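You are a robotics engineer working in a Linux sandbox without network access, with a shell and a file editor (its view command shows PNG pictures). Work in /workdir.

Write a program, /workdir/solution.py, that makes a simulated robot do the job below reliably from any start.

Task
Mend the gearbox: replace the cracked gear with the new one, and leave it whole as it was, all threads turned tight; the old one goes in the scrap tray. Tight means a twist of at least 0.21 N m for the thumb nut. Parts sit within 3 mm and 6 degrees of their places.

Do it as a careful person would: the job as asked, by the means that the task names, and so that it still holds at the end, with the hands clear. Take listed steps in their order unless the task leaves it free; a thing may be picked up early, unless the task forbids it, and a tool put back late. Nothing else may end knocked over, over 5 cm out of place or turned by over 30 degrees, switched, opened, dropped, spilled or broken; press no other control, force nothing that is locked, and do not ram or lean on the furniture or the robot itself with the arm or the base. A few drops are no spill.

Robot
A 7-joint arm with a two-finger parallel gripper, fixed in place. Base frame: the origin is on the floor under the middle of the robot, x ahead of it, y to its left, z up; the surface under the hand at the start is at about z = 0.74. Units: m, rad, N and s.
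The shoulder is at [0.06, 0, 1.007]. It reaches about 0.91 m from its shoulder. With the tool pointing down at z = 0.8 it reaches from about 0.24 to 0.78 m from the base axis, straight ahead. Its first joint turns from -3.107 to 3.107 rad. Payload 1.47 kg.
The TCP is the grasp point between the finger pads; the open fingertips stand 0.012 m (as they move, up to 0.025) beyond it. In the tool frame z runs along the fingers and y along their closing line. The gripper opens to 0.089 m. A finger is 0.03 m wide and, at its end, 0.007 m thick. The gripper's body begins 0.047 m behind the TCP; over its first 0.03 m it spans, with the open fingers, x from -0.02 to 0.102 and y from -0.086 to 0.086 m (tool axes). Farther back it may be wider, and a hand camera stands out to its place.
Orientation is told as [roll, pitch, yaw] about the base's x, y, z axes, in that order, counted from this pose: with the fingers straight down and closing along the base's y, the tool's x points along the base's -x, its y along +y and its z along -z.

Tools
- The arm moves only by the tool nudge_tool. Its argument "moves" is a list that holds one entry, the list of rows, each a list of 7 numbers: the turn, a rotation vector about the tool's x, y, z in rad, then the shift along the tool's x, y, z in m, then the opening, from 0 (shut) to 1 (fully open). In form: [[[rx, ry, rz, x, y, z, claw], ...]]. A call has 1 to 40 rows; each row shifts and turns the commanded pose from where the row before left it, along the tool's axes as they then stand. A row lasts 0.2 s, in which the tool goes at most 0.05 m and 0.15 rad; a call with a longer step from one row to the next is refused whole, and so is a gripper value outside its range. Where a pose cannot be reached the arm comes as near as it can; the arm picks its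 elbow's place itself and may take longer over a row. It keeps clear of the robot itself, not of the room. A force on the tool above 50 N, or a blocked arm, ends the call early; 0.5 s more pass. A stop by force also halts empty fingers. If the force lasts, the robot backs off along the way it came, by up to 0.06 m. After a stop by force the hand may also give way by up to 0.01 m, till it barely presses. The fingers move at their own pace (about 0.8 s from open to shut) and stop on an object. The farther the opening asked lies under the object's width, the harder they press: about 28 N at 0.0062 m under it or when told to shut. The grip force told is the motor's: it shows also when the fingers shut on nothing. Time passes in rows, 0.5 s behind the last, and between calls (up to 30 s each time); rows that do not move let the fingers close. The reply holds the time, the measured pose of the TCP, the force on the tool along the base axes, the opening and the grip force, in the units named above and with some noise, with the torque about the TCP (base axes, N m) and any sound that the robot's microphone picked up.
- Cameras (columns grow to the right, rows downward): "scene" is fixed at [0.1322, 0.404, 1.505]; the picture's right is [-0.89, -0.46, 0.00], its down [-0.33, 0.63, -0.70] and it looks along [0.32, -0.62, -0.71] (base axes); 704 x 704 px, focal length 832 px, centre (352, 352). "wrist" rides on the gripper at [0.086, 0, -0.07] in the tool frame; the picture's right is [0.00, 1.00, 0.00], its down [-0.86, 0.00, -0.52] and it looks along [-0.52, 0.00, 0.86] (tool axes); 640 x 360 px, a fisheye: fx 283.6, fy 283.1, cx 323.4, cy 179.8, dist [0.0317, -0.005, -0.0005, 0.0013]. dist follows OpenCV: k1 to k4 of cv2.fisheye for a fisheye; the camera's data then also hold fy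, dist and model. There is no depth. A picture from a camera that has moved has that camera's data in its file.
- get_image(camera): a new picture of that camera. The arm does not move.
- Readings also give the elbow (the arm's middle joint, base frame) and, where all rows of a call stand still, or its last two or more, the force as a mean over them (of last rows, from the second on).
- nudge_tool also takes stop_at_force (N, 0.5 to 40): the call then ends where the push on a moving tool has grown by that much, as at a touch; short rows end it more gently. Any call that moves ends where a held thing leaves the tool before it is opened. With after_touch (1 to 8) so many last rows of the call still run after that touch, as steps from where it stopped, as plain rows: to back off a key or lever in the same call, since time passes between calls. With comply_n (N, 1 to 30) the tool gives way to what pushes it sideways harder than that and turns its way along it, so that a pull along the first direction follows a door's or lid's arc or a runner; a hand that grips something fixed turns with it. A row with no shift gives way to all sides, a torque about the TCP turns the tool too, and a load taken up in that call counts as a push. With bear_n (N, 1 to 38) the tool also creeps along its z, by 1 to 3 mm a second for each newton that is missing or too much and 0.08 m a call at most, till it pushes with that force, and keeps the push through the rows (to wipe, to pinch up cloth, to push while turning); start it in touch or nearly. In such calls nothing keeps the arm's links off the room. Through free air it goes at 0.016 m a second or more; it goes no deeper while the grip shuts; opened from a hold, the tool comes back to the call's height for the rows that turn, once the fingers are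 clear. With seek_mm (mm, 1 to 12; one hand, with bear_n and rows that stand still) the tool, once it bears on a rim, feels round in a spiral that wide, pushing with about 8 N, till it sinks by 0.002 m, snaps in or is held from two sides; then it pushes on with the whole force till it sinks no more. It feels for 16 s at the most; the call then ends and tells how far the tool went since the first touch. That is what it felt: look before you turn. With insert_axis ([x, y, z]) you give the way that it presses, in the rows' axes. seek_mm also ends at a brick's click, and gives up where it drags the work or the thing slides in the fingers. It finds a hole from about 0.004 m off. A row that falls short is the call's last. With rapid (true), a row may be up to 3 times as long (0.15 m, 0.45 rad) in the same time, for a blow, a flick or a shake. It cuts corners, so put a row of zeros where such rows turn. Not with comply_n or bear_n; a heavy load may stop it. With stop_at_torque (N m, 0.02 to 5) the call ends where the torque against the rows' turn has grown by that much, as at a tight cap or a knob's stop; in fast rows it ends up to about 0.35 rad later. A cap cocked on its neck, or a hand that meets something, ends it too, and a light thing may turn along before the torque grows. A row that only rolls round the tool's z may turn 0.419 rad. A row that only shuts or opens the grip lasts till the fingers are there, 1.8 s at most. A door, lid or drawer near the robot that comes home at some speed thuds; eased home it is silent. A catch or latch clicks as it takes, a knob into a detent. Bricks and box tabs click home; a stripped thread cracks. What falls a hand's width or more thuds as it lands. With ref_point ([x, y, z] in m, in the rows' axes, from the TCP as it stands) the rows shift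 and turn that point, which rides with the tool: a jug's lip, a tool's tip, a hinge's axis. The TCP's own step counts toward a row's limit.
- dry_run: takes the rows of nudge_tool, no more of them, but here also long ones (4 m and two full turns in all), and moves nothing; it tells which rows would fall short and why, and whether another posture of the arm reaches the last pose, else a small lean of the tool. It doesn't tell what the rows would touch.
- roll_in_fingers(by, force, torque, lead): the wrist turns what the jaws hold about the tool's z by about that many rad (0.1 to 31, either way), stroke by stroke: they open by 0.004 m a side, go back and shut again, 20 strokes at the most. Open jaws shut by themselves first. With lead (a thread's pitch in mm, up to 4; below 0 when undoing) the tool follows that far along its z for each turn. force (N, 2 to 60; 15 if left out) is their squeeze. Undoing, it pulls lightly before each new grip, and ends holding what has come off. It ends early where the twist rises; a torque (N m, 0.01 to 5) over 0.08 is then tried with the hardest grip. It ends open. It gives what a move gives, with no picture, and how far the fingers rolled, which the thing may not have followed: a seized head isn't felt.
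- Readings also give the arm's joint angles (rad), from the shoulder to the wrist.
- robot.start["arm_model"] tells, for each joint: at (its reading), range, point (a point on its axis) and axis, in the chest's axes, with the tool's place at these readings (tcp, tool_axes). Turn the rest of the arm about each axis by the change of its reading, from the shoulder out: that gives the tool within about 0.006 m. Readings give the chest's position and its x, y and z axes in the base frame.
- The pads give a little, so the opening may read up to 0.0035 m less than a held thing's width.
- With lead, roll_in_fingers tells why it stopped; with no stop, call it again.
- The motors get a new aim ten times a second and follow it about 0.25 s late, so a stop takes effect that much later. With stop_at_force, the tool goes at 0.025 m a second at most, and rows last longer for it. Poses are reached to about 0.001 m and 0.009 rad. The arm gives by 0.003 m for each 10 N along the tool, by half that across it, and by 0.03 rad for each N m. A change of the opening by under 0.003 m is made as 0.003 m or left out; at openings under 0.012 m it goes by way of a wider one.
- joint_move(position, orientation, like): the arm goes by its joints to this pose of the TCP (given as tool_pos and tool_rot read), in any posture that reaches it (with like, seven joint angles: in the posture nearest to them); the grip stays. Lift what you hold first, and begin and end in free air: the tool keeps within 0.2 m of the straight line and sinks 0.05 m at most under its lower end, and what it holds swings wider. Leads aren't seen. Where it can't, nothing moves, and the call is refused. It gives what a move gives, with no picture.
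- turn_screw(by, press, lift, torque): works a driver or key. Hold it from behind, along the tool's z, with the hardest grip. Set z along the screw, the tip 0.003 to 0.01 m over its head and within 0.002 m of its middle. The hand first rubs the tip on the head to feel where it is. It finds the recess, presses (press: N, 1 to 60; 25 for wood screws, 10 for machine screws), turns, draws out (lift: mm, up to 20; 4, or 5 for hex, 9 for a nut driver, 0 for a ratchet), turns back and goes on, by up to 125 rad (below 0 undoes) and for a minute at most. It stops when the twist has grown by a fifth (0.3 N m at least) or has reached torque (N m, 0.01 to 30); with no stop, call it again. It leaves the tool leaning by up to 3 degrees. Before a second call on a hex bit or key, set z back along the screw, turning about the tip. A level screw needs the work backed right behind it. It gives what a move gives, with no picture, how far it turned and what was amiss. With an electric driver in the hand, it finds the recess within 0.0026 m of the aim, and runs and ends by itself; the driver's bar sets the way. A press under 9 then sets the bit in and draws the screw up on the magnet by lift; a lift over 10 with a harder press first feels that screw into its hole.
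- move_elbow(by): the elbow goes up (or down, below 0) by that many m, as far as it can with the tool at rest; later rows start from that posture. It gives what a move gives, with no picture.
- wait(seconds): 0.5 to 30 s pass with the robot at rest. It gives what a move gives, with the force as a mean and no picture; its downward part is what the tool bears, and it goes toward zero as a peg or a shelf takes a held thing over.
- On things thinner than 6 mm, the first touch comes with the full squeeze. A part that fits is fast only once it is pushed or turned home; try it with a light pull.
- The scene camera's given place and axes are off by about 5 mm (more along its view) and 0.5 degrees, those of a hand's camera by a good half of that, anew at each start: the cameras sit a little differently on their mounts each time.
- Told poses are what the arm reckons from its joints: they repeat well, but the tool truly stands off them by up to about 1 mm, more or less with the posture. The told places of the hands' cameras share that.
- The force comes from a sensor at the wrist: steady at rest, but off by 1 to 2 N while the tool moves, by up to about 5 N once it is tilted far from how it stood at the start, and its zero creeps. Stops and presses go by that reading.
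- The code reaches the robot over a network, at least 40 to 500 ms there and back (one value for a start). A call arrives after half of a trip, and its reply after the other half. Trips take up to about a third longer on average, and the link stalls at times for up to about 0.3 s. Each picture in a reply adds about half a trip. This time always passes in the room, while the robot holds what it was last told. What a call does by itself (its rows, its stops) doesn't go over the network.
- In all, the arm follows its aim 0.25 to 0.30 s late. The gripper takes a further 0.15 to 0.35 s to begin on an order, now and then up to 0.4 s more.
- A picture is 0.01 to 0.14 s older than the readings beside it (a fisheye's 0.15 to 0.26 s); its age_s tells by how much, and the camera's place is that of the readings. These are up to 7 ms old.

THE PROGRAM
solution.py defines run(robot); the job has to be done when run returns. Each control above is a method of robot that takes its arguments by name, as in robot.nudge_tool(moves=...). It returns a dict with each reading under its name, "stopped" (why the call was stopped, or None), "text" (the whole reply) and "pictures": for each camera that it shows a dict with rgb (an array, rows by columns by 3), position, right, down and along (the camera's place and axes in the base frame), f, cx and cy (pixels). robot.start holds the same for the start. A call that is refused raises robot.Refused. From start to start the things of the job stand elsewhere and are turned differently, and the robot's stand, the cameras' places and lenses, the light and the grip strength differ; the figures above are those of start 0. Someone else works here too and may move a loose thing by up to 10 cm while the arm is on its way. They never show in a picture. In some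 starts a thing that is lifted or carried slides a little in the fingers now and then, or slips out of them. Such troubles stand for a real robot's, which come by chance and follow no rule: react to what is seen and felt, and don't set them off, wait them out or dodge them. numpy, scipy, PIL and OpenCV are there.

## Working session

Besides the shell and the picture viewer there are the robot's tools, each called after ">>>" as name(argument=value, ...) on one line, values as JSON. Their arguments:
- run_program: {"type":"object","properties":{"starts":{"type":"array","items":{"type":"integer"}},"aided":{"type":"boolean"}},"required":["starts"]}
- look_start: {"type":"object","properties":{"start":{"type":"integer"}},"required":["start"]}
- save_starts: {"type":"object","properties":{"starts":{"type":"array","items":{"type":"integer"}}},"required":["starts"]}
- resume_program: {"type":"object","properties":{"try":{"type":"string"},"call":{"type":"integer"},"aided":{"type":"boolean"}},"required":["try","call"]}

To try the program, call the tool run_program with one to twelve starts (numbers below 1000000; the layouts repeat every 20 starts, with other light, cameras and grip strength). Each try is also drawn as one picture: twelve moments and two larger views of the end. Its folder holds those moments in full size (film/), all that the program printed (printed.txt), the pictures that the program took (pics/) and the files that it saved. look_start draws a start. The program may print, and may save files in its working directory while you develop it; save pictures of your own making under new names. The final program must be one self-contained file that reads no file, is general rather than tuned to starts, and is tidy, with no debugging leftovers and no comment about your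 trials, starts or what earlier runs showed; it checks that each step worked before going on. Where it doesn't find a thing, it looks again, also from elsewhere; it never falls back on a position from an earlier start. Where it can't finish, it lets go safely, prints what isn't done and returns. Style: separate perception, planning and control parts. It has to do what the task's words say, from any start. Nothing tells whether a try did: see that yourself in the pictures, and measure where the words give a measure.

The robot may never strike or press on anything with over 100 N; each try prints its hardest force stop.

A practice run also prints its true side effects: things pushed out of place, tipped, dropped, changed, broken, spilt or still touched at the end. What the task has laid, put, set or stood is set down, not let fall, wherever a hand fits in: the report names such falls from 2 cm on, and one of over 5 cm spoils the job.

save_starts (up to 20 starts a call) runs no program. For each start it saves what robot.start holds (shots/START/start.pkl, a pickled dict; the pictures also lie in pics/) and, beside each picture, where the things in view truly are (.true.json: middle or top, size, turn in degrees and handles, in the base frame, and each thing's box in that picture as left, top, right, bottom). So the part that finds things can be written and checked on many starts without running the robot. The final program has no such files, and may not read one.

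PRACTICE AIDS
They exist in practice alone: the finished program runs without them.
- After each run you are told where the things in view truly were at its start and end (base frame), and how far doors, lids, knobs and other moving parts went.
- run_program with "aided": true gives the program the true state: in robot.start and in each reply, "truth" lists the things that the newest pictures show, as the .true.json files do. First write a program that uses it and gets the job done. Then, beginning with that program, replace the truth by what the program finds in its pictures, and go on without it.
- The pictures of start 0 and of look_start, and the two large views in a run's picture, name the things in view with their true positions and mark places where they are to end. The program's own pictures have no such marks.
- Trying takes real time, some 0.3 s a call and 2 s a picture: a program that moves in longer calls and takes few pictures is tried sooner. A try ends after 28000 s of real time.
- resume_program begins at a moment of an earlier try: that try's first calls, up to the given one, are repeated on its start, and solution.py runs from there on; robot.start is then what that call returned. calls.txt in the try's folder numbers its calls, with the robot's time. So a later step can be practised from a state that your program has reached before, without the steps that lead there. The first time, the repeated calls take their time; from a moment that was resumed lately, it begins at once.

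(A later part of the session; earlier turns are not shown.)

```bash
cd /workdir && wc -l src/* dev/* 2>/dev/null; cat src/a_head.py; cat dev/build.sh; cat dev/trace.py
```

```text
  120 src/a_head.py
  380 src/b_perception.py
  140 src/c_planning.py
  141 src/d_control.py
  485 src/e_job.py
    4 dev/build.sh
   22 dev/cam.py
   36 dev/colstat.py
   33 dev/e1.py
   27 dev/e2.py
   43 dev/e3.py
   42 dev/e4.py
   46 dev/e5.py
   37 dev/e6.py
   27 dev/e7.py
   45 dev/e8.py
   35 dev/e9.py
   66 dev/lib0.py
   16 dev/mont.py
    2 dev/mounts.pkl
   11 dev/sol.py
   66 dev/t1.py
   11 dev/t2.py
   43 dev/t3.py
   20 dev/t4.py
   26 dev/t5.py
    7 dev/t6.py
   63 dev/trace.py
 1994 total
"""Mend the gearbox: swap its cracked gear for the new one and close it up again.

The file has five parts: the things of the job, perception, planning, control and the job itself.
Lengths are in metres and angles in radians; places are in the base frame unless said otherwise.
"""
from dataclasses import dataclass, field

import cv2
import numpy as np
from scipy import ndimage, optimize
from scipy.spatial.transform import Rotation

# ======================================================================================
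# The things of the job
# ======================================================================================

X, Y, Z = np.eye(3)

NOMINAL_TABLE = 0.74        # the true height is felt before the work begins
STUD_STATION = 0.092        # the studs, along the box from its middle
SHAFT_PITCH = 0.042
STUD_TOP = 0.082            # heights over the table
SHAFT_TOP = 0.068
PLATE_TOP = 0.016
PLATE_HALF = (0.112, 0.036)
THREAD_PITCH = 0.00125
TEETH = 22
WHEEL_TOP = 0.008           # a gear's big wheel, over the gear's foot
BORE = 0.0043               # radius of the holes in gears, nuts and cover
COVER_HALF = (0.106, 0.019)
COVER_HOLES = (-STUD_STATION, -SHAFT_PITCH, 0.0, SHAFT_PITCH, STUD_STATION)
TRAY_HALF = (0.065, 0.055)
TRAY_FLOOR = 0.004

FULL_OPENING = 0.089
FINGERTIP = 0.0245          # beyond the TCP, with the fingers half open or less


@dataclass(frozen=True)
class Kind:
    """What is known of a sort of thing before it is seen."""
    shape: str
    hue: tuple              # middle and half width, in degrees
    radius: float
    height: float
    width: float = 0.0      # between the fingers
    depth: float = 0.0      # how far the fingertips go below its top
    seat: float = 0.0       # its foot over the table, when it sits in the gearbox

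    @property
    def grip_height(self):
        """The TCP over the thing's foot while it is held."""
        return self.height - self.depth + FINGERTIP


NUT = Kind("nut", (41, 12), 0.0148, 0.017, 0.029, 0.013, 0.070)
COVER = Kind("cover", (205, 30), COVER_HALF[1], 0.008, 0.038, 0.007, 0.062)
GREEN = Kind("gear", (137, 20), 0.030, 0.024, 0.0175, 0.012, 0.037)
BLUE = Kind("gear", (226, 15), 0.030, 0.034, 0.0175, 0.012, 0.027)
CRACKED = Kind("gear", (24, 4), 0.030, 0.044, 0.0175, 0.016, 0.017)
NEW = Kind("gear", (12, 3), 0.030, 0.044, 0.0175, 0.016, 0.017)
TRAY = Kind("tray", (-1, 3), TRAY_HALF[1], 0.030)


def turn_about(axis, angle):
    return Rotation.from_rotvec(np.multiply.outer(angle, axis)).as_matrix()


def wrap(angle, period=2 * np.pi):
    return (angle + period / 2) % period - period / 2


def flat_distance(a, b):
    return float(np.hypot(a[0] - b[0], a[1] - b[1]))


@dataclass(frozen=True)
class Pose:
    """A frame. A thing's frame stands in the middle of its foot, with z up through it."""
    pos: np.ndarray
    axes: np.ndarray = field(default_factory=lambda: np.eye(3))

    @classmethod
    def upright(cls, pos, yaw=0.0):
        return cls(np.array(pos, float), turn_about(Z, yaw))

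    @property
    def yaw(self):
        return float(np.arctan2(self.axes[1, 0], self.axes[0, 0]))

    def place(self, points):
        return self.pos + np.asarray(points, float) @ self.axes.T

    def local(self, points):
        return (np.asarray(points, float) - self.pos) @ self.axes

    def compose(self, inner):
        return Pose(self.place(inner.pos), self.axes @ inner.axes)

    def relative(self, other):
        return Pose(self.local(other.pos), self.axes.T @ other.axes)


@dataclass(eq=False)
class Part:
    """One loose thing, where it was last known to be, and its station along the box."""
    name: str
    kind: Kind
    station: float = 0.0
    pose: Pose = None
    mounted: bool = False


class Trouble(Exception):
    """A step did not work."""


class Slipped(Trouble):
    """The thing in the hand has left it."""

#!/bin/bash
cd /workdir
if [ "$1" = clean ]; then cat src/[a-e]_*.py > solution.py; else cat src/[a-e]_*.py dev/trace.py > solution.py; fi
python -c "import ast;ast.parse(open('solution.py').read())" && wc -l solution.py


# ---- development tracing (not part of the final file)
import pickle as _pk, functools as _ft, traceback as _tb
_T=dict(f=None,depth=0,log=[],n=0,last=None)
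def _w(s): _T['f'].write('  '*_T['depth']+s+'\n'); _T['f'].flush()
def _fmt(x):
    if isinstance(x,Part): return x.name
    if isinstance(x,Kind): return x.shape
    if isinstance(x,Pose): return 'P(%s %.3f t%.1f)'%(np.round(x.pos*1e3,1).tolist(),x.yaw,np.degrees(np.arccos(min(1,abs(x.axes[2,2])))))
    if isinstance(x,(float,np.floating)): return '%.4f'%x
    if isinstance(x,np.ndarray): return str(np.round(x,4).tolist()) if x.size<10 else 'arr'
    if isinstance(x,(list,tuple)): return '['+', '.join(_fmt(i) for i in x)+']' if len(x)<8 else 'list%d'%len(x)
    if x is None or isinstance(x,(bool,int,str,np.bool_)): return str(x)
    return type(x).__name__
def _wrap(fn,name,skip,quiet=False):
    @_ft.wraps(fn)
    def g(*a,**k):
        if quiet:
            r=fn(*a,**k); _w('. %s(%s) -> %s'%(name,', '.join(_fmt(x) for x in a[skip:]),_fmt(r))); return r
        _w('> %s(%s)'%(name,', '.join(_fmt(x) for x in a[skip:]))); _T['depth']+=1
        try: r=fn(*a,**k)
        except Exception as e: _w('!! %r'%e); raise
        finally: _T['depth']-=1
        if r is not None: _w('< %s %s'%(name,_fmt(r)))
        return r
    return g
for _n,_f in list(vars(Job).items()):
    if callable(_f) and _n not in('__init__','travel_height','steps','run','box_yaw','first_looks','hover'): setattr(Job,_n,_wrap(_f,_n,1))
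for _n in ('fit_pose','calibrate','find_gearbox'): globals()[_n]=_wrap(globals()[_n],_n,2 if _n!='calibrate' else 3,True)
Layout.choose_spot=_wrap(Layout.choose_spot,'choose_spot',1,True)
class _Spy:
    def __init__(s,r): s.r=r; s.start=r.start; s.Refused=r.Refused; _T['last']=r.start
    def __getattr__(s,name):
        def call(**k):
            r=getattr(s.r,name)(**k); _T['n']+=1
            if name=='get_image':
                L=_T['last']; job=_T.get('job'); p=dict(r['pictures'][k['camera']])
                _T['log'].append(dict(tag=str(_T['n']),cam=k['camera'],pic=p,pos=L.get('tool_pos'),rot=L.get('tool_rot'),w=L.get('grip_width'),truth=r.get('truth'),mount=job and job.eyes.mount,tic=job and job.eyes.tcp_in_camera,table=job and job.table,held=job and job.held and job.held.name,in_hand=job and job.in_hand and (job.in_hand.pos,job.in_hand.axes)))
                h=''
                if job and job.held and r.get('truth'):
                    tr=r['truth']; tr=tr['things'] if isinstance(tr,dict) else tr
                    tl=job.arm.tool
                    c=[t for t in tr if 'centre' in t and flat_distance(t['centre'],tl.pos)<0.02 and abs(t['centre'][2]-tl.pos[2])<0.06]
                    h=' TRUE '+' '.join('%s %s tilt %s'%(t['name'],np.round(tl.local(t['centre'])*1e3,1),t['tilt']) for t in c)
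                _w('#%d PIC %d %s%s'%(_T['n'],len(_T['log'])-1,k['camera'],h))
            else:
                _T['last']=r
                o={a:b for a,b in k.items() if a!='moves'}
                m=np.array(k['moves'][0]) if 'moves' in k else None
                extra=[l for l in r['text'].split('\n') if not l.startswith(('clock','tool_','ft_','grip','joint','elbow','chest','mean force','stopped in'))]
                _w('#%d %s %s t%.0f p%s r%s F%s Tz%s w%.4f q7 %.2f %s %s'%(_T['n'],name if m is None else '%dr'%len(m),o or '',r['clock'],np.round(np.array(r['tool_pos'])*1e3,1).tolist(),r['tool_rot'],r.get('mean force',r['ft_force']),r['ft_torque'][2],r['grip_width'],r['joint angles'][6],(r['stopped'] or '')[:110],extra or ''))
            return r
        return call
def run(robot):
    _T['f']=open('trace.txt','w')
    try:
        job=Job(_Spy(robot)); _T['job']=job; job.run()
    except Exception: _w(_tb.format_exc()); print(_tb.format_exc()[-600:])
    finally:
        print('clock',_T['last']['clock'],'calls',_T['n'],'pics',len(_T['log']))
        for e in _T['log']: e['pic']['rgb']=cv2.imencode('.png',e['pic']['rgb'])[1]
        _pk.dump(_T['log'],open('log.pkl','wb'))
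```

```bash
cd /workdir && cat src/b_perception.py
```

```text
# ======================================================================================
# Perception
# ======================================================================================

class Camera:
    """The geometry of one picture. `mount` corrects the told place: a shift and a turn."""

    def __init__(self, picture, mount=np.zeros(6)):
        told = np.column_stack([picture["right"], picture["down"], picture["along"]])
        told = Rotation.from_matrix(told).as_matrix()
        self.pose = Pose(np.asarray(picture["position"]) + told @ mount[:3],
                         told @ Rotation.from_rotvec(mount[3:]).as_matrix())
        self.focal = np.array([picture["f"], picture.get("fy", picture["f"])])
        self.centre = np.array([picture["cx"], picture["cy"]])
        self.fisheye = picture["dist"] if picture.get("model") == "fisheye" else None

    def project(self, points):
        q = self.pose.local(points)
        if self.fisheye is None:
            return q[..., :2] / np.maximum(q[..., 2:], 1e-6) * self.focal + self.centre
        radius = np.hypot(q[..., 0], q[..., 1]) + 1e-12
        angle = np.arctan2(radius, q[..., 2])
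        bent = angle * np.polyval([*self.fisheye[::-1], 1.0], angle ** 2)
        return q[..., :2] * (bent / radius)[..., None] * self.focal + self.centre


def table_colour(rgb):
    """The commonest greyish colour in a picture, which serves as its white."""
    pixels = cv2.resize(rgb, None, fx=0.25, fy=0.25, interpolation=cv2.INTER_AREA)
    pixels = pixels.reshape(-1, 3).astype(np.float32) + 1
    tint = np.log(pixels[:, [0, 2]] / pixels[:, [1]])
    usable = (pixels.min(1) > 45) & (pixels.max(1) < 240) & (np.abs(tint).max(1) < 0.35)
    chosen = usable if usable.any() else np.ones(len(pixels), bool)
    for width in (0.1, 0.05, 0.04, 0.04):
        close = usable & (np.linalg.norm(tint - np.median(tint[chosen], 0), axis=1) < width)
        chosen = close if close.any() else chosen
    return np.median(pixels[chosen], 0)


def box_points(xs, ys, zs):
    axes = [np.linspace(*ends, 4) for ends in (xs, ys, zs)]
    return np.stack(np.meshgrid(*axes), -1).reshape(-1, 3)


def finger_blocks(opening):
    """Blocks in the tool frame that enclose the fingers, their links and the palm."""
    inner = opening / 2
    tip = np.interp(opening, [0.05, FULL_OPENING], [0.0255, 0.015])
    blocks = [box_points((-0.014, 0.014), (inner, inner + 0.0095), (-0.025, tip)),
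              box_points((-0.014, 0.014), (inner, inner + 0.016), (-0.025, tip - 0.016)),
              box_points((-0.016, 0.016), (inner + 0.004, inner + 0.023), (-0.04, tip - 0.037)),
              box_points((-0.016, 0.016), (inner + 0.004, inner + 0.04), (-0.06, tip - 0.056)),
              box_points((-0.020, 0.022), (0.0, 0.06), (-0.06, -0.046))]
    return [block * [1, side, 1] for block in blocks for side in (1, -1)]


class View:
    """A white-balanced picture that can be read at points in space."""

    def __init__(self, picture, mount=np.zeros(6), tool=None, opening=FULL_OPENING):
        self.picture, self.tool, self.opening = picture, tool, opening
        self.camera = Camera(picture, mount)
        rgb = np.ascontiguousarray(picture["rgb"])
        self.colour = cv2.GaussianBlur(rgb.astype(np.float32), (0, 0), 0.7) / table_colour(rgb)
        self.hidden = np.zeros(rgb.shape[:2], np.uint8)
        self.channels = {}
        if self.camera.fisheye is not None:
            rows, columns = np.indices(self.hidden.shape)
            rim = np.hypot(columns - self.camera.centre[0], rows - self.camera.centre[1])
            self.hidden[rim > 0.475 * rgb.shape[1]] = 1
        if tool is not None:
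            for block in finger_blocks(opening):
                self.hide(tool.place(block))

    def remounted(self, mount):
        return View(self.picture, mount, self.tool, self.opening)

    def hide(self, points):
        """Leave out what lies within the outline of these points."""
        hull = cv2.convexHull(np.round(self.camera.project(points)).astype(np.int32))
        cv2.fillConvexPoly(self.hidden, hull, 1)
        cv2.polylines(self.hidden, [hull], True, 1, 3)
        self.channels.clear()

    def channel(self, name):
        """One number for each pixel; NaN where the room is hidden."""
        if name not in self.channels:
            image = self._compute(*name).astype(np.float32)
            self.channels[name] = np.where(self.hidden, np.float32("nan"), image)
        return self.channels[name]

    def _compute(self, what, kind=None):
        if what == "light":
            return np.minimum(self.colour.mean(2), 1.4)
        smooth = cv2.GaussianBlur(self.colour, (0, 0), 1.0) + 0.05
        if what == "bluish":
            return np.clip(np.log(smooth[..., 2] / smooth[..., 0]), -0.03, 0.13)
        if what == "plain":
            light = np.log(smooth.mean(2))
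            slope = np.hypot(*np.gradient(light))
            grey = np.log(smooth.max(2) / smooth.min(2)) < 0.11
            return grey & (light > -0.65) & (slope < 0.035)
        hue, saturation, value = cv2.split(cv2.cvtColor(self.colour, cv2.COLOR_RGB2HSV))
        off = np.maximum(np.abs(wrap(hue - kind.hue[0], 360)) - kind.hue[1], 0)
        if what == "paint":
            return saturation * value * np.exp(-(off / 8) ** 2)
        return (off < 2.5) & (saturation > 0.27) & (value > 0.25)

    def read(self, name, points):
        """The channel at an array of points (rows by columns by 3)."""
        pixels = self.camera.project(points).astype(np.float32)
        return cv2.remap(self.channel(name), pixels, None, cv2.INTER_LINEAR,
                         borderMode=cv2.BORDER_CONSTANT, borderValue=float("nan"))


def level_grid(centre, z, reach, step):
    """Points on a level square, indexed by x and y."""
    line = np.arange(-reach, reach + step / 2, step)
    xs, ys = np.meshgrid(centre[0] + line, centre[1] + line, indexing="ij")
    return np.stack([xs, ys, np.full_like(xs, z)], -1)


# ---------------------------------------------------------------- patterns and their fit

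@dataclass
class Pattern:
    """Points on a thing and how a channel should vary over them.

    `ripple` is a part of that variation whose phase is unknown, as with a gear's teeth.
    """
    channel: tuple
    points: np.ndarray
    shade: np.ndarray
    ripple: np.ndarray = None
    weight: float = 1.0

    def scores(self, view, positions, axes):
        """The correlation with the picture, for each of many poses."""
        values = view.read(self.channel, positions[:, None] + self.points @ axes.transpose(0, 2, 1))
        seen = np.isfinite(values)
        count = seen.sum(1) + 1e-9
        values = np.where(seen, values, 0)
        values = (values - (values.sum(1) / count)[:, None]) * seen
        match = values @ self.shade
        power = seen @ self.shade ** 2 - (seen @ self.shade) ** 2 / count
        if self.ripple is not None:
            match += np.hypot(values @ self.ripple.real, values @ self.ripple.imag)
            power += seen @ np.abs(self.ripple) ** 2 / 2
        correlation = match / np.sqrt(np.maximum(power, 0) * (values ** 2).sum(1) + 1e-9)
        return correlation * np.minimum(count / (0.35 * len(self.points)), 1)


def rings(radii, count, height, centre=0.0):
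    radius, angle = (a.ravel() for a in np.meshgrid(radii, np.arange(count) * 2 * np.pi / count))
    points = np.column_stack([centre + radius * np.cos(angle), radius * np.sin(angle),
                              np.full_like(radius, height)])
    return points, radius, angle


def hole_pattern(channel, height, centre=0.0, weight=1.0):
    points, radius, _ = rings(np.arange(0.0012, 0.0075, 0.0007), 24, height, centre)
    return Pattern(channel, points, np.tanh((radius - BORE) / 0.0006), weight=weight)


def wheel_pattern(kind):
    points, radius, angle = rings(np.arange(0.022, 0.0331, 0.0012), 5 * TEETH, WHEEL_TOP)
    filled = np.interp(radius, [0.0238, 0.025, 0.0292, 0.0305], [1.0, 0.66, 0.3, 0.0])
    ripple = 2 / np.pi * np.sin(np.pi * filled) * np.exp(1j * TEETH * angle)
    return Pattern(("paint", kind), points, filled, ripple)


def knurl_pattern(kind):
    points, radius, _ = rings(np.arange(0.0105, 0.021, 0.0015), 36, kind.height - 0.005)
    return Pattern(("tinted", kind), points, -np.tanh((radius - kind.radius - 0.0005) / 0.002),
                   weight=0.3)


def outline(half, inset=0.0, step=0.004):
    """Points along a rectangle round the origin."""
    a, b = half[0] - inset, half[1] - inset
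    xs = np.linspace(-a, a, int(2 * half[0] / step) + 1)
    ys = np.linspace(-b, b, int(2 * half[1] / step) + 1)
    return np.array([(x, side * b, 0) for x in xs for side in (1, -1)]
                    + [(side * a, y, 0) for y in ys for side in (1, -1)])


def edge_pattern(channel, half, height, insets, step=0.004):
    bands = [outline(half, inset, step) + height * Z for inset in insets]
    shade = np.repeat(np.tanh(np.array(insets) / (0.3 * max(insets))), len(bands[0]))
    return Pattern(channel, np.vstack(bands), shade)


def patterns_of(kind):
    if kind.shape == "gear":
        return [wheel_pattern(kind), hole_pattern(("paint", kind), kind.height, weight=0.7)]
    if kind.shape == "nut":
        return [hole_pattern(("paint", kind), kind.height), knurl_pattern(kind)]
    if kind.shape == "cover":
        holes = [hole_pattern(("light",), kind.height, centre, 0.2) for centre in COVER_HOLES]
        insets = (-0.005, -0.003, -0.001, 0.001, 0.003, 0.005)
        return [edge_pattern(("bluish",), COVER_HALF, kind.height - 0.002, insets, 0.002), *holes]
    insets = (-0.012, -0.007, -0.002, 0.002, 0.007, 0.012)
    return [edge_pattern(("tinted", kind), TRAY_HALF, kind.height - 0.004, insets)]


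def fit_pose(view, patterns, start, shifts, turns=(), pivot=0.0):
    """Move a thing's pose till its patterns match the picture best.

    `shifts` and `turns` are vectors: each is a way the pose may move, and its length how far.
    The turns go about the point `pivot` above the foot. Gives the pose and each pattern's score.
    """
    twists = np.array([[*s, 0, 0, 0] for s in shifts] + [[0, 0, 0, *t] for t in turns])

    def poses(amounts):
        twist = np.atleast_2d(amounts) @ twists
        axes = Rotation.from_rotvec(twist[:, 3:]).as_matrix() @ start.axes
        return start.place(pivot * Z) + twist[:, :3] - pivot * axes[:, :, 2], axes

    def misfit(amounts):
        tried = poses(amounts)
        return -sum(p.weight * p.scores(view, *tried) for p in patterns)

    line = np.linspace(-1, 1, {1: 25, 2: 19, 3: 9}.get(len(twists), 5))
    grid = np.stack(np.meshgrid(*[line] * len(twists)), -1).reshape(-1, len(twists))
    best = grid[np.argmin(misfit(grid))]
    simplex = best + np.vstack([np.zeros(len(twists)), np.eye(len(twists))]) * (line[1] - line[0]) / 2
    best = optimize.minimize(lambda a: misfit(a)[0] + max(np.abs(a).max() - 1.3, 0), best,
                             method="Nelder-Mead",
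                             options=dict(initial_simplex=simplex, xatol=0.003, fatol=1e-4)).x
    positions, axes = poses(best)
    return Pose(positions[0], axes[0]), [float(p.scores(view, positions, axes)[0]) for p in patterns]


# ---------------------------------------------------------------- finding things

GOOD_MATCH = {"gear": (0.6, 0.5), "nut": (0.65, 0.4), "cover": (0.55,), "tray": (0.6,)}


def is_match(kind, scores):
    return all(score > least for score, least in zip(scores, GOOD_MATCH[kind.shape]))


def peaks(response, least, apart):
    """Indices of the local maxima of a map, the highest first."""
    found = np.argwhere((response == ndimage.maximum_filter(response, apart)) & (response > least))
    kept = []
    for index in sorted(map(tuple, found), key=lambda i: -response[i]):
        if all(np.hypot(index[0] - k[0], index[1] - k[1]) > apart / 2 for k in kept):
            kept.append(index)
    return kept


def round_blobs(view, kind, foot, centre, reach):
    """Places where a patch of the thing's colour and size shows."""
    step = 0.002
    grid = level_grid(centre, foot + min(kind.height, 0.014), reach, step)
    mask = np.nan_to_num(view.read(("tinted", kind), grid))
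    size = kind.radius / step
    distance = np.hypot(*np.mgrid[-int(2 * size):int(2 * size) + 1, -int(2 * size):int(2 * size) + 1])
    inside, around = distance < size, (distance > 1.4 * size) & (distance < 2 * size)
    response = cv2.filter2D(mask, -1, inside / inside.sum() - around / around.sum(),
                            borderType=cv2.BORDER_CONSTANT)
    return [Pose.upright([*grid[i][:2], foot]) for i in peaks(response, 0.25, int(2 * size))[:8]]


def oblong_blobs(view, kind, foot, centre, reach):
    """Places and headings where a rectangle of the thing's colour and size shows."""
    step = 0.003
    half, name = (COVER_HALF, ("bluish",)) if kind is COVER else (TRAY_HALF, ("tinted", kind))
    grid = level_grid(centre, foot + 0.7 * kind.height, reach + half[0], step)
    image = view.read(name, grid)
    if kind is COVER:
        image = np.clip(image, 0, 0.08) / 0.08
    image = np.nan_to_num(image)
    window = level_grid((0, 0), 0, step * int(1.5 * half[0] / step), step)
    headings = np.arange(0, np.pi, np.pi / 36)
    responses = []
    for heading in headings:
        beyond = (np.abs(Pose.upright(np.zeros(3), heading).local(window)[..., :2]) - half).max(-1)
        inside, around = beyond < 0, (beyond > 0.004) & (beyond < 0.016)
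        responses.append(cv2.filter2D(image, -1, inside / inside.sum() - around / around.sum(),
                                      borderType=cv2.BORDER_CONSTANT))
    best, heading = np.max(responses, 0), headings[np.argmax(responses, 0)]
    return [Pose.upright([*grid[i][:2], foot], heading[i]) for i in peaks(best, 0.25, 25)[:3]]


def measure(view, kind, guess, slack=0.008):
    """The exact pose of an upright thing near a guess, or None if it does not show there."""
    turns = {"cover": [0.06 * Z], "tray": [0.15 * Z]}.get(kind.shape, [])
    pose, scores = fit_pose(view, patterns_of(kind), guess, [slack * X, slack * Y], turns)
    return pose if is_match(kind, scores) else None


def find_all(view, kind, foot, centre, reach):
    """Every upright thing of a kind that stands at height `foot` within reach of a place."""
    blobs = round_blobs if kind.shape in ("gear", "nut") else oblong_blobs
    found = (measure(view, kind, guess) for guess in blobs(view, kind, foot, centre, reach))
    return sorted((p for p in found if p is not None), key=lambda p: flat_distance(p.pos, centre))


def find_gearbox(view, table):
    """The box's frame, x pointing from the green gear to the cracked one, or None.

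    It shows as two nuts the right way apart, with the gears' colours between them.
    """
    nuts = [p.pos for p in round_blobs(view, NUT, table + NUT.seat, (0.45, 0.0), 0.75)]
    best, best_score = None, 0.0
    for first in nuts:
        for second in nuts:
            error = abs(flat_distance(first, second) - 2 * STUD_STATION)
            if error > 0.018:
                continue
            way = second - first
            box = Pose.upright([*(first + way / 2)[:2], table], np.arctan2(way[1], way[0]))
            shares = []
            for kind, station in ((GREEN, -SHAFT_PITCH), (BLUE, 0.0)):
                disc = rings(np.arange(0.01, 0.032, 0.003), 36, kind.seat + WHEEL_TOP, station)[0]
                shares.append(np.nan_to_num(view.read(("tinted", kind), box.place(disc)[None])).mean())
            score = min(shares) * (1 - error / 0.03)
            if min(shares) > 0.02 and score > best_score:
                best, best_score = box, score
    return best


def calibrate(sightings, studs, height):
    """Solve for the hand camera's mount and the two studs' places.

    A sighting is a picture, a stud's number and the pixel of the hole in that stud's nut,
    whose top is at `height`. Gives the mount, the places and the error left, in pixels.
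    """
    def errors(unknown):
        places = unknown[6:].reshape(2, 2)
        return np.concatenate([Camera(picture, unknown[:6]).project([*places[stud], height]) - pixel
                               for picture, stud, pixel in sightings])

    def residuals(unknown):
        spacing = flat_distance(unknown[6:8], unknown[8:]) - 2 * STUD_STATION
        return np.r_[errors(unknown) / 0.4, unknown[:3] / 0.005, unknown[3:6] / 0.008, spacing / 0.0005]

    unknown = optimize.least_squares(residuals, np.r_[np.zeros(6), np.ravel(studs)],
                                     loss="soft_l1", x_scale=0.001).x
    return unknown[:6], unknown[6:].reshape(2, 2), float(np.median(np.abs(errors(unknown))))


class TableMap:
    """Which parts of the table round the gearbox are seen to be bare."""
    STEP = 0.005

    def __init__(self, views, box):
        self.grid = level_grid(box.pos, box.pos[2], 0.42, self.STEP)
        looks = np.array([view.read(("plain",), self.grid) for view in views])
        self.seen = np.isfinite(looks).any(0)
        bare = ndimage.binary_opening(self.seen & ~(looks < 0.5).any(0), iterations=2)
        labels, count = ndimage.label(bare)
        near = np.linalg.norm(self.grid - box.pos, axis=-1) < 0.2
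        sizes = ndimage.sum(near, labels, np.arange(1, count + 1))
        self.bare = np.isin(labels, 1 + np.flatnonzero(sizes > 0.3 * sizes.max(initial=0)))


class Eyes:
    """Takes pictures. The hand camera's place is tied to the TCP's reading."""

    def __init__(self, robot, arm):
        self.robot, self.arm = robot, arm
        self.mount = np.zeros(6)
        first = robot.start.get("pictures", {}).get("wrist") or self._picture("wrist")
        self.tcp_in_camera = Camera(first).pose.local(arm.tool.pos)

    def _picture(self, camera):
        return self.robot.get_image(camera=camera)["pictures"][camera]

    def scene(self):
        return View(self._picture("scene"))

    def wrist(self):
        picture, tool = self._picture("wrist"), self.arm.tool
        position = tool.pos - Camera(picture).pose.axes @ self.tcp_in_camera
        return View({**picture, "position": position}, self.mount, tool, self.arm.opening)
```

```bash
cd /workdir && cat src/c_planning.py src/d_control.py
```

```text
# ======================================================================================
# Planning
# ======================================================================================

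SHOULDER = np.array([0.06, 0.0])
REACH = (0.30, 0.70)        # where parts may be laid, from the base's axis
WRIST_LIMIT = 2.8
HEADROOM = 0.102            # whatever travels stays this far over the table


def hand_axes(yaw):
    """The tool's axes with the fingers straight down. The camera is on the side opposite `yaw`."""
    return turn_about(Z, yaw) @ np.diag([-1.0, 1.0, -1.0])


def bearing(pos):
    return float(np.arctan2(pos[1] - SHOULDER[1], pos[0] - SHOULDER[0]))


def open_width(kind):
    return kind.width + 0.015


def hand_slabs(opening):
    """The hand as stacked slabs: from x, to x, half width, and underside over the TCP."""
    half = opening / 2
    return [(-0.015, 0.015, half + 0.008, -FINGERTIP), (-0.015, 0.015, half + 0.016, -0.008),
            (-0.018, 0.018, half + 0.024, 0.012), (-0.02, 0.02, half + 0.045, 0.027),
            (-0.03, 0.102, 0.086, 0.047)]


def clearance(obstacles, tcp, yaw, opening):
    """How far the hand stays from the nearest of some points, each the top of something."""
    points = Pose.upright(tcp, yaw + np.pi).local(obstacles)
    return min(np.max([near - points[:, 0], points[:, 0] - far, np.abs(points[:, 1]) - half,
                       underside - points[:, 2]], 0).min(initial=1.0)
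               for near, far, half, underside in hand_slabs(opening))


def top_points(kind, pose):
    """Points along the upper edges of a thing."""
    if kind.shape == "gear":
        points = np.vstack([rings([kind.radius], 24, WHEEL_TOP)[0], rings([0.009], 8, kind.height)[0],
                            rings([0.017], 12, min(0.02, kind.height - 0.014))[0]])
    elif kind.shape == "nut":
        points = rings([kind.radius], 12, kind.height)[0]
    else:
        points = outline(COVER_HALF if kind is COVER else TRAY_HALF, step=0.008) + kind.height * Z
    return pose.place(points)


def distance_to(kind, pose, points):
    """How far points lie outside a thing's footprint."""
    local = pose.local(points)[..., :2]
    if kind.shape in ("gear", "nut"):
        return np.linalg.norm(local, axis=-1) - kind.radius
    return (np.abs(local) - (COVER_HALF if kind is COVER else TRAY_HALF)).max(-1)


class Layout:
    """What stands where on the table, and the choices that follow from that."""

    def __init__(self, box, table_map, parts):
        self.box, self.map, self.parts = box, table_map, parts
        self.table = box.pos[2]
        self.spots = {}
        self.strangers = self._strangers()

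    def seat(self, part):
        return self.box.compose(Pose(np.array([part.station, 0.0, part.kind.seat])))

    def _strangers(self):
        """Whatever else shows on or beyond the table, taken to rise steeply from its outline."""
        grid = self.map.grid
        known = np.linalg.norm(np.maximum(np.abs(self.box.local(grid)[..., :2]) - PLATE_HALF, 0), axis=-1) < 0.05
        for part in self.parts:
            if part.pose is not None and not part.mounted:
                known |= distance_to(part.kind, part.pose, grid) < 0.03
        depth = ndimage.distance_transform_edt(self.map.seen & ~self.map.bare & ~known) * self.map.STEP
        grid, depth = grid[::2, ::2], depth[::2, ::2]
        edge = (depth > 0) & (depth < 0.09)
        return grid[edge] + np.outer(2.2 * depth[edge], Z)

    def obstacles(self, but):
        """The tops of the gearbox and of the loose things, save one."""
        points = [outline(PLATE_HALF, step=0.008) + PLATE_TOP * Z]
        for station in COVER_HOLES:
            stud = abs(station) == STUD_STATION
            points.append(rings([0.008 if stud else 0.004], 8, STUD_TOP if stud else SHAFT_TOP, station)[0])
        return np.vstack([self.box.place(np.vstack(points))]
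                         + [top_points(p.kind, p.pose) for p in self.parts if p is not but and p.pose is not None])

    def hand_yaw(self, part, pose, usable, liked):
        """The hand's yaw for a part at a pose: roomy first, then near the liked one."""
        tcp = pose.pos + part.kind.grip_height * Z
        if part.kind is COVER:
            choices = [pose.yaw, pose.yaw + np.pi]
        else:
            choices = liked + np.arange(-12, 12) * np.pi / 12
        obstacles, opening = self.obstacles(part), open_width(part.kind)

        def merit(yaw):
            return (3 * min(clearance(obstacles, tcp, yaw, opening), 0.012)
                    + min(clearance(self.strangers, tcp, yaw, opening), 0.025)
                    - 0.001 * abs(wrap(yaw - liked)) - (0.0 if usable(tcp, yaw) else 1.0))

        return max(choices, key=merit)

    def rule_out(self, pose, kind):
        self.map.bare &= distance_to(kind, pose, self.map.grid) > 0

    def choose_spot(self, part):
        """Reserve a bare, reachable place near the gearbox where the hand has room."""
        self.spots.pop(part, None)
        grid, kind = self.map.grid, part.kind
        room = ndimage.distance_transform_edt(np.pad(self.map.bare, 1))[1:-1, 1:-1] * self.map.STEP
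        for other in self.parts:
            for pose in (other.pose, self.spots.get(other)):
                if other is not part and pose is not None:
                    room = np.minimum(room, distance_to(other.kind, pose, grid))
        if kind is COVER:
            along = self.box.axes[:2, 0] / self.map.STEP
            room = np.min([ndimage.shift(room, along * station, order=0)
                           for station in np.linspace(-0.09, 0.09, 7)], 0)
        radius = np.linalg.norm(grid[..., :2], axis=-1)
        cost = (np.linalg.norm(grid - self.seat(part).pos, axis=-1)
                + 0.5 * np.maximum(radius - np.linalg.norm(self.box.pos[:2]), 0)
                + 3.0 * np.maximum(kind.radius + 0.04 - room, 0))
        cost[(room < kind.radius + 0.02) | (radius < REACH[0]) | (radius > REACH[1])] = np.inf
        tall = np.vstack([self.strangers] + [top_points(NUT, self.seat(p)) for p in self.parts if p.kind is NUT]
                         + [top_points(COVER, self.box.compose(Pose(COVER.seat * Z)))])
        for index in np.argsort(cost, axis=None)[:np.isfinite(cost).sum()]:
            spot = Pose(grid.reshape(-1, 3)[index], self.box.axes)
            tcp = spot.pos + kind.grip_height * Z
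            if any(clearance(tall, tcp, self.box.yaw + half, open_width(kind)) > 0.008 for half in (0, np.pi)):
                self.spots[part] = spot
                return spot
        raise Trouble(f"there is no room on the table for the {part.name}")


# ======================================================================================
# Control
# ======================================================================================

class Arm:
    """Moves the hand, fingers down, and watches over what it holds."""
    ROW_SHIFT, ROW_TURN, ROW_ROLL, MOST_ROWS = 0.04, 0.14, 0.4, 36

    def __init__(self, robot):
        self.robot = robot
        self.reading = robot.start if "tool_pos" in robot.start else robot.wait(seconds=0.5)
        self.claw = min(self.opening / FULL_OPENING, 1.0)
        self.held_width = None

    @property
    def tool(self):
        turn = Rotation.from_euler("xyz", self.reading["tool_rot"]).as_matrix()
        return Pose(np.array(self.reading["tool_pos"], float), turn @ hand_axes(0.0))

    @property
    def yaw(self):
        return wrap(self.tool.yaw + np.pi)

    @property
    def height(self):
        return self.reading["tool_pos"][2]

    @property
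    def opening(self):
        return self.reading["grip_width"]

    @property
    def wrist(self):
        return self.reading["joint angles"][6]

    @property
    def lift_force(self):
        return self.reading.get("mean force", self.reading["ft_force"])[2]

    def _send(self, rows, rest=0, **options):
        """Run rows of turn and shift. Gives the reason if the call was stopped."""
        rows = [[*map(float, row), self.claw] for row in list(rows) + [np.zeros(6)] * rest]
        self.reading = self.robot.nudge_tool(moves=[rows], **options)
        if self.held_width is not None and self.opening < self.held_width - 0.006:
            self.held_width = None
            raise Slipped("it slipped out of the fingers")
        return self.reading["stopped"]

    def _glide(self, shift, turn, shares, rest, **options):
        """Shift and yaw by the given shares of the whole, ending with the fingers straight down."""
        start = self.tool.axes
        levelling = Rotation.from_matrix(start.T @ hand_axes(self.yaw)).as_rotvec()
        rows, axes, done = [], start, 0.0
        for share in shares:
            after = turn_about(Z, turn * share) @ start @ turn_about(levelling, share)
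            rows.append([*Rotation.from_matrix(axes.T @ after).as_rotvec(), *(axes.T @ shift) * (share - done)])
            axes, done = after, share
        return self._send(rows, rest, **options)

    def wrist_at(self, pos, yaw):
        """The last joint's angle for a pose, on the branch that keeps it in range."""
        return wrap(self.wrist + wrap(bearing(pos) - bearing(self.tool.pos)) - (yaw - self.yaw))

    def can_face(self, pos, yaw):
        return abs(self.wrist_at(pos, yaw)) < WRIST_LIMIT - 0.3

    def move(self, pos, yaw=None, rest=1):
        """Go in a straight line through free air, easing in and out."""
        shift, turn = np.asarray(pos) - self.tool.pos, 0.0
        if yaw is not None:
            turn = self.wrist + wrap(bearing(pos) - bearing(self.tool.pos)) - self.wrist_at(pos, yaw)
        count = min(int(1.3 * np.linalg.norm(shift) / self.ROW_SHIFT) + 2, self.MOST_ROWS)
        excess = abs(turn) - count * self.ROW_TURN / 1.3
        if excess > 0.5:
            before = self.yaw
            self.roll(-np.sign(turn) * excess)
            turn -= np.sign(turn) * excess + wrap(self.yaw - before - np.sign(turn) * excess)
        count = max(count, int(1.3 * abs(turn) / self.ROW_TURN) + 1)
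        even = np.arange(1, count + 1) / count
        stopped = self._glide(shift, turn, even - 0.045 * np.sin(2 * np.pi * even), rest)
        if stopped or np.linalg.norm(self.tool.pos - pos) > 0.015:
            raise Trouble(f"the arm did not get to {np.round(pos, 3)}: {stopped or 'out of reach'}")

    def rise_to(self, z):
        if self.height < z - 0.003:
            self.move([*self.tool.pos[:2], z], rest=0)

    def align(self, target, point=np.zeros(3), yaw=None):
        """Bring a point of the tool frame exactly over a place, by small steps."""
        for _ in range(5):
            error = (np.asarray(target) - self.tool.place(point)) * [1, 1, 0]
            turn = 0.0 if yaw is None else wrap(yaw - self.yaw)
            if np.linalg.norm(error) < 0.0004 and abs(turn) < 0.003:
                return
            count = int(max(np.linalg.norm(error) / self.ROW_SHIFT, abs(turn) / self.ROW_TURN)) + 1
            error = error if np.linalg.norm(error) > 0.002 else 0.8 * error
            self._send([[0, 0, -0.8 * turn / count, *(self.tool.axes.T @ error) / count]] * count, rest=1)

    def slide(self, rise, step=0.004, rest=0, **options):
        """Go straight up or down. Gives the reason if it was stopped."""
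        count = min(int(abs(rise) / step) + 1, self.MOST_ROWS)
        return self._send([[0, 0, 0, *(self.tool.axes[2] * rise / count)]] * count, rest, **options)

    def feel_down(self, z, enough, force=4.0, step=0.002):
        """Sink towards `z` till something bears; a touch above `enough` is tried once more."""
        for _ in range(5):
            before = self.height
            if not self.slide(z - before, step, stop_at_force=force):
                return False
            if self.height < enough or before - self.height < 0.0007:
                break
        return True

    def feel_for_hole(self):
        self._send([], rest=3, bear_n=5, seek_mm=5)

    def roll(self, angle, sink=0.0, pace=ROW_ROLL, **options):
        """Turn about the fingers' own axis; positive is the way that tightens a nut."""
        count = min(int(abs(angle) / pace) + 1, self.MOST_ROWS)
        return self._send([[0, 0, angle / count, 0, 0, sink / count]] * count, **options)

    def set_opening(self, width):
        self.held_width = None
        self.claw = min(width / FULL_OPENING, 1.0)
        self._send([], rest=1)

    def grip(self, width):
        """Shut the fingers on something that should be this wide."""
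        self.set_opening(0.0)
        if abs(self.opening - width) > 0.004:
            raise Trouble(f"the fingers shut to {self.opening:.3f} m, not {width:.3f} m")
        self.held_width = self.opening

    def tighten(self, torque):
        """Twist a nut with the hardest grip. True if the twist rose to the torque."""
        self.held_width = None
        self.reading = self.robot.roll_in_fingers(by=1.5, force=60, torque=torque, lead=1000 * THREAD_PITCH)
        self.claw = min(self.opening / FULL_OPENING, 1.0)
        return "rose to the torque" in self.reading["text"]
```

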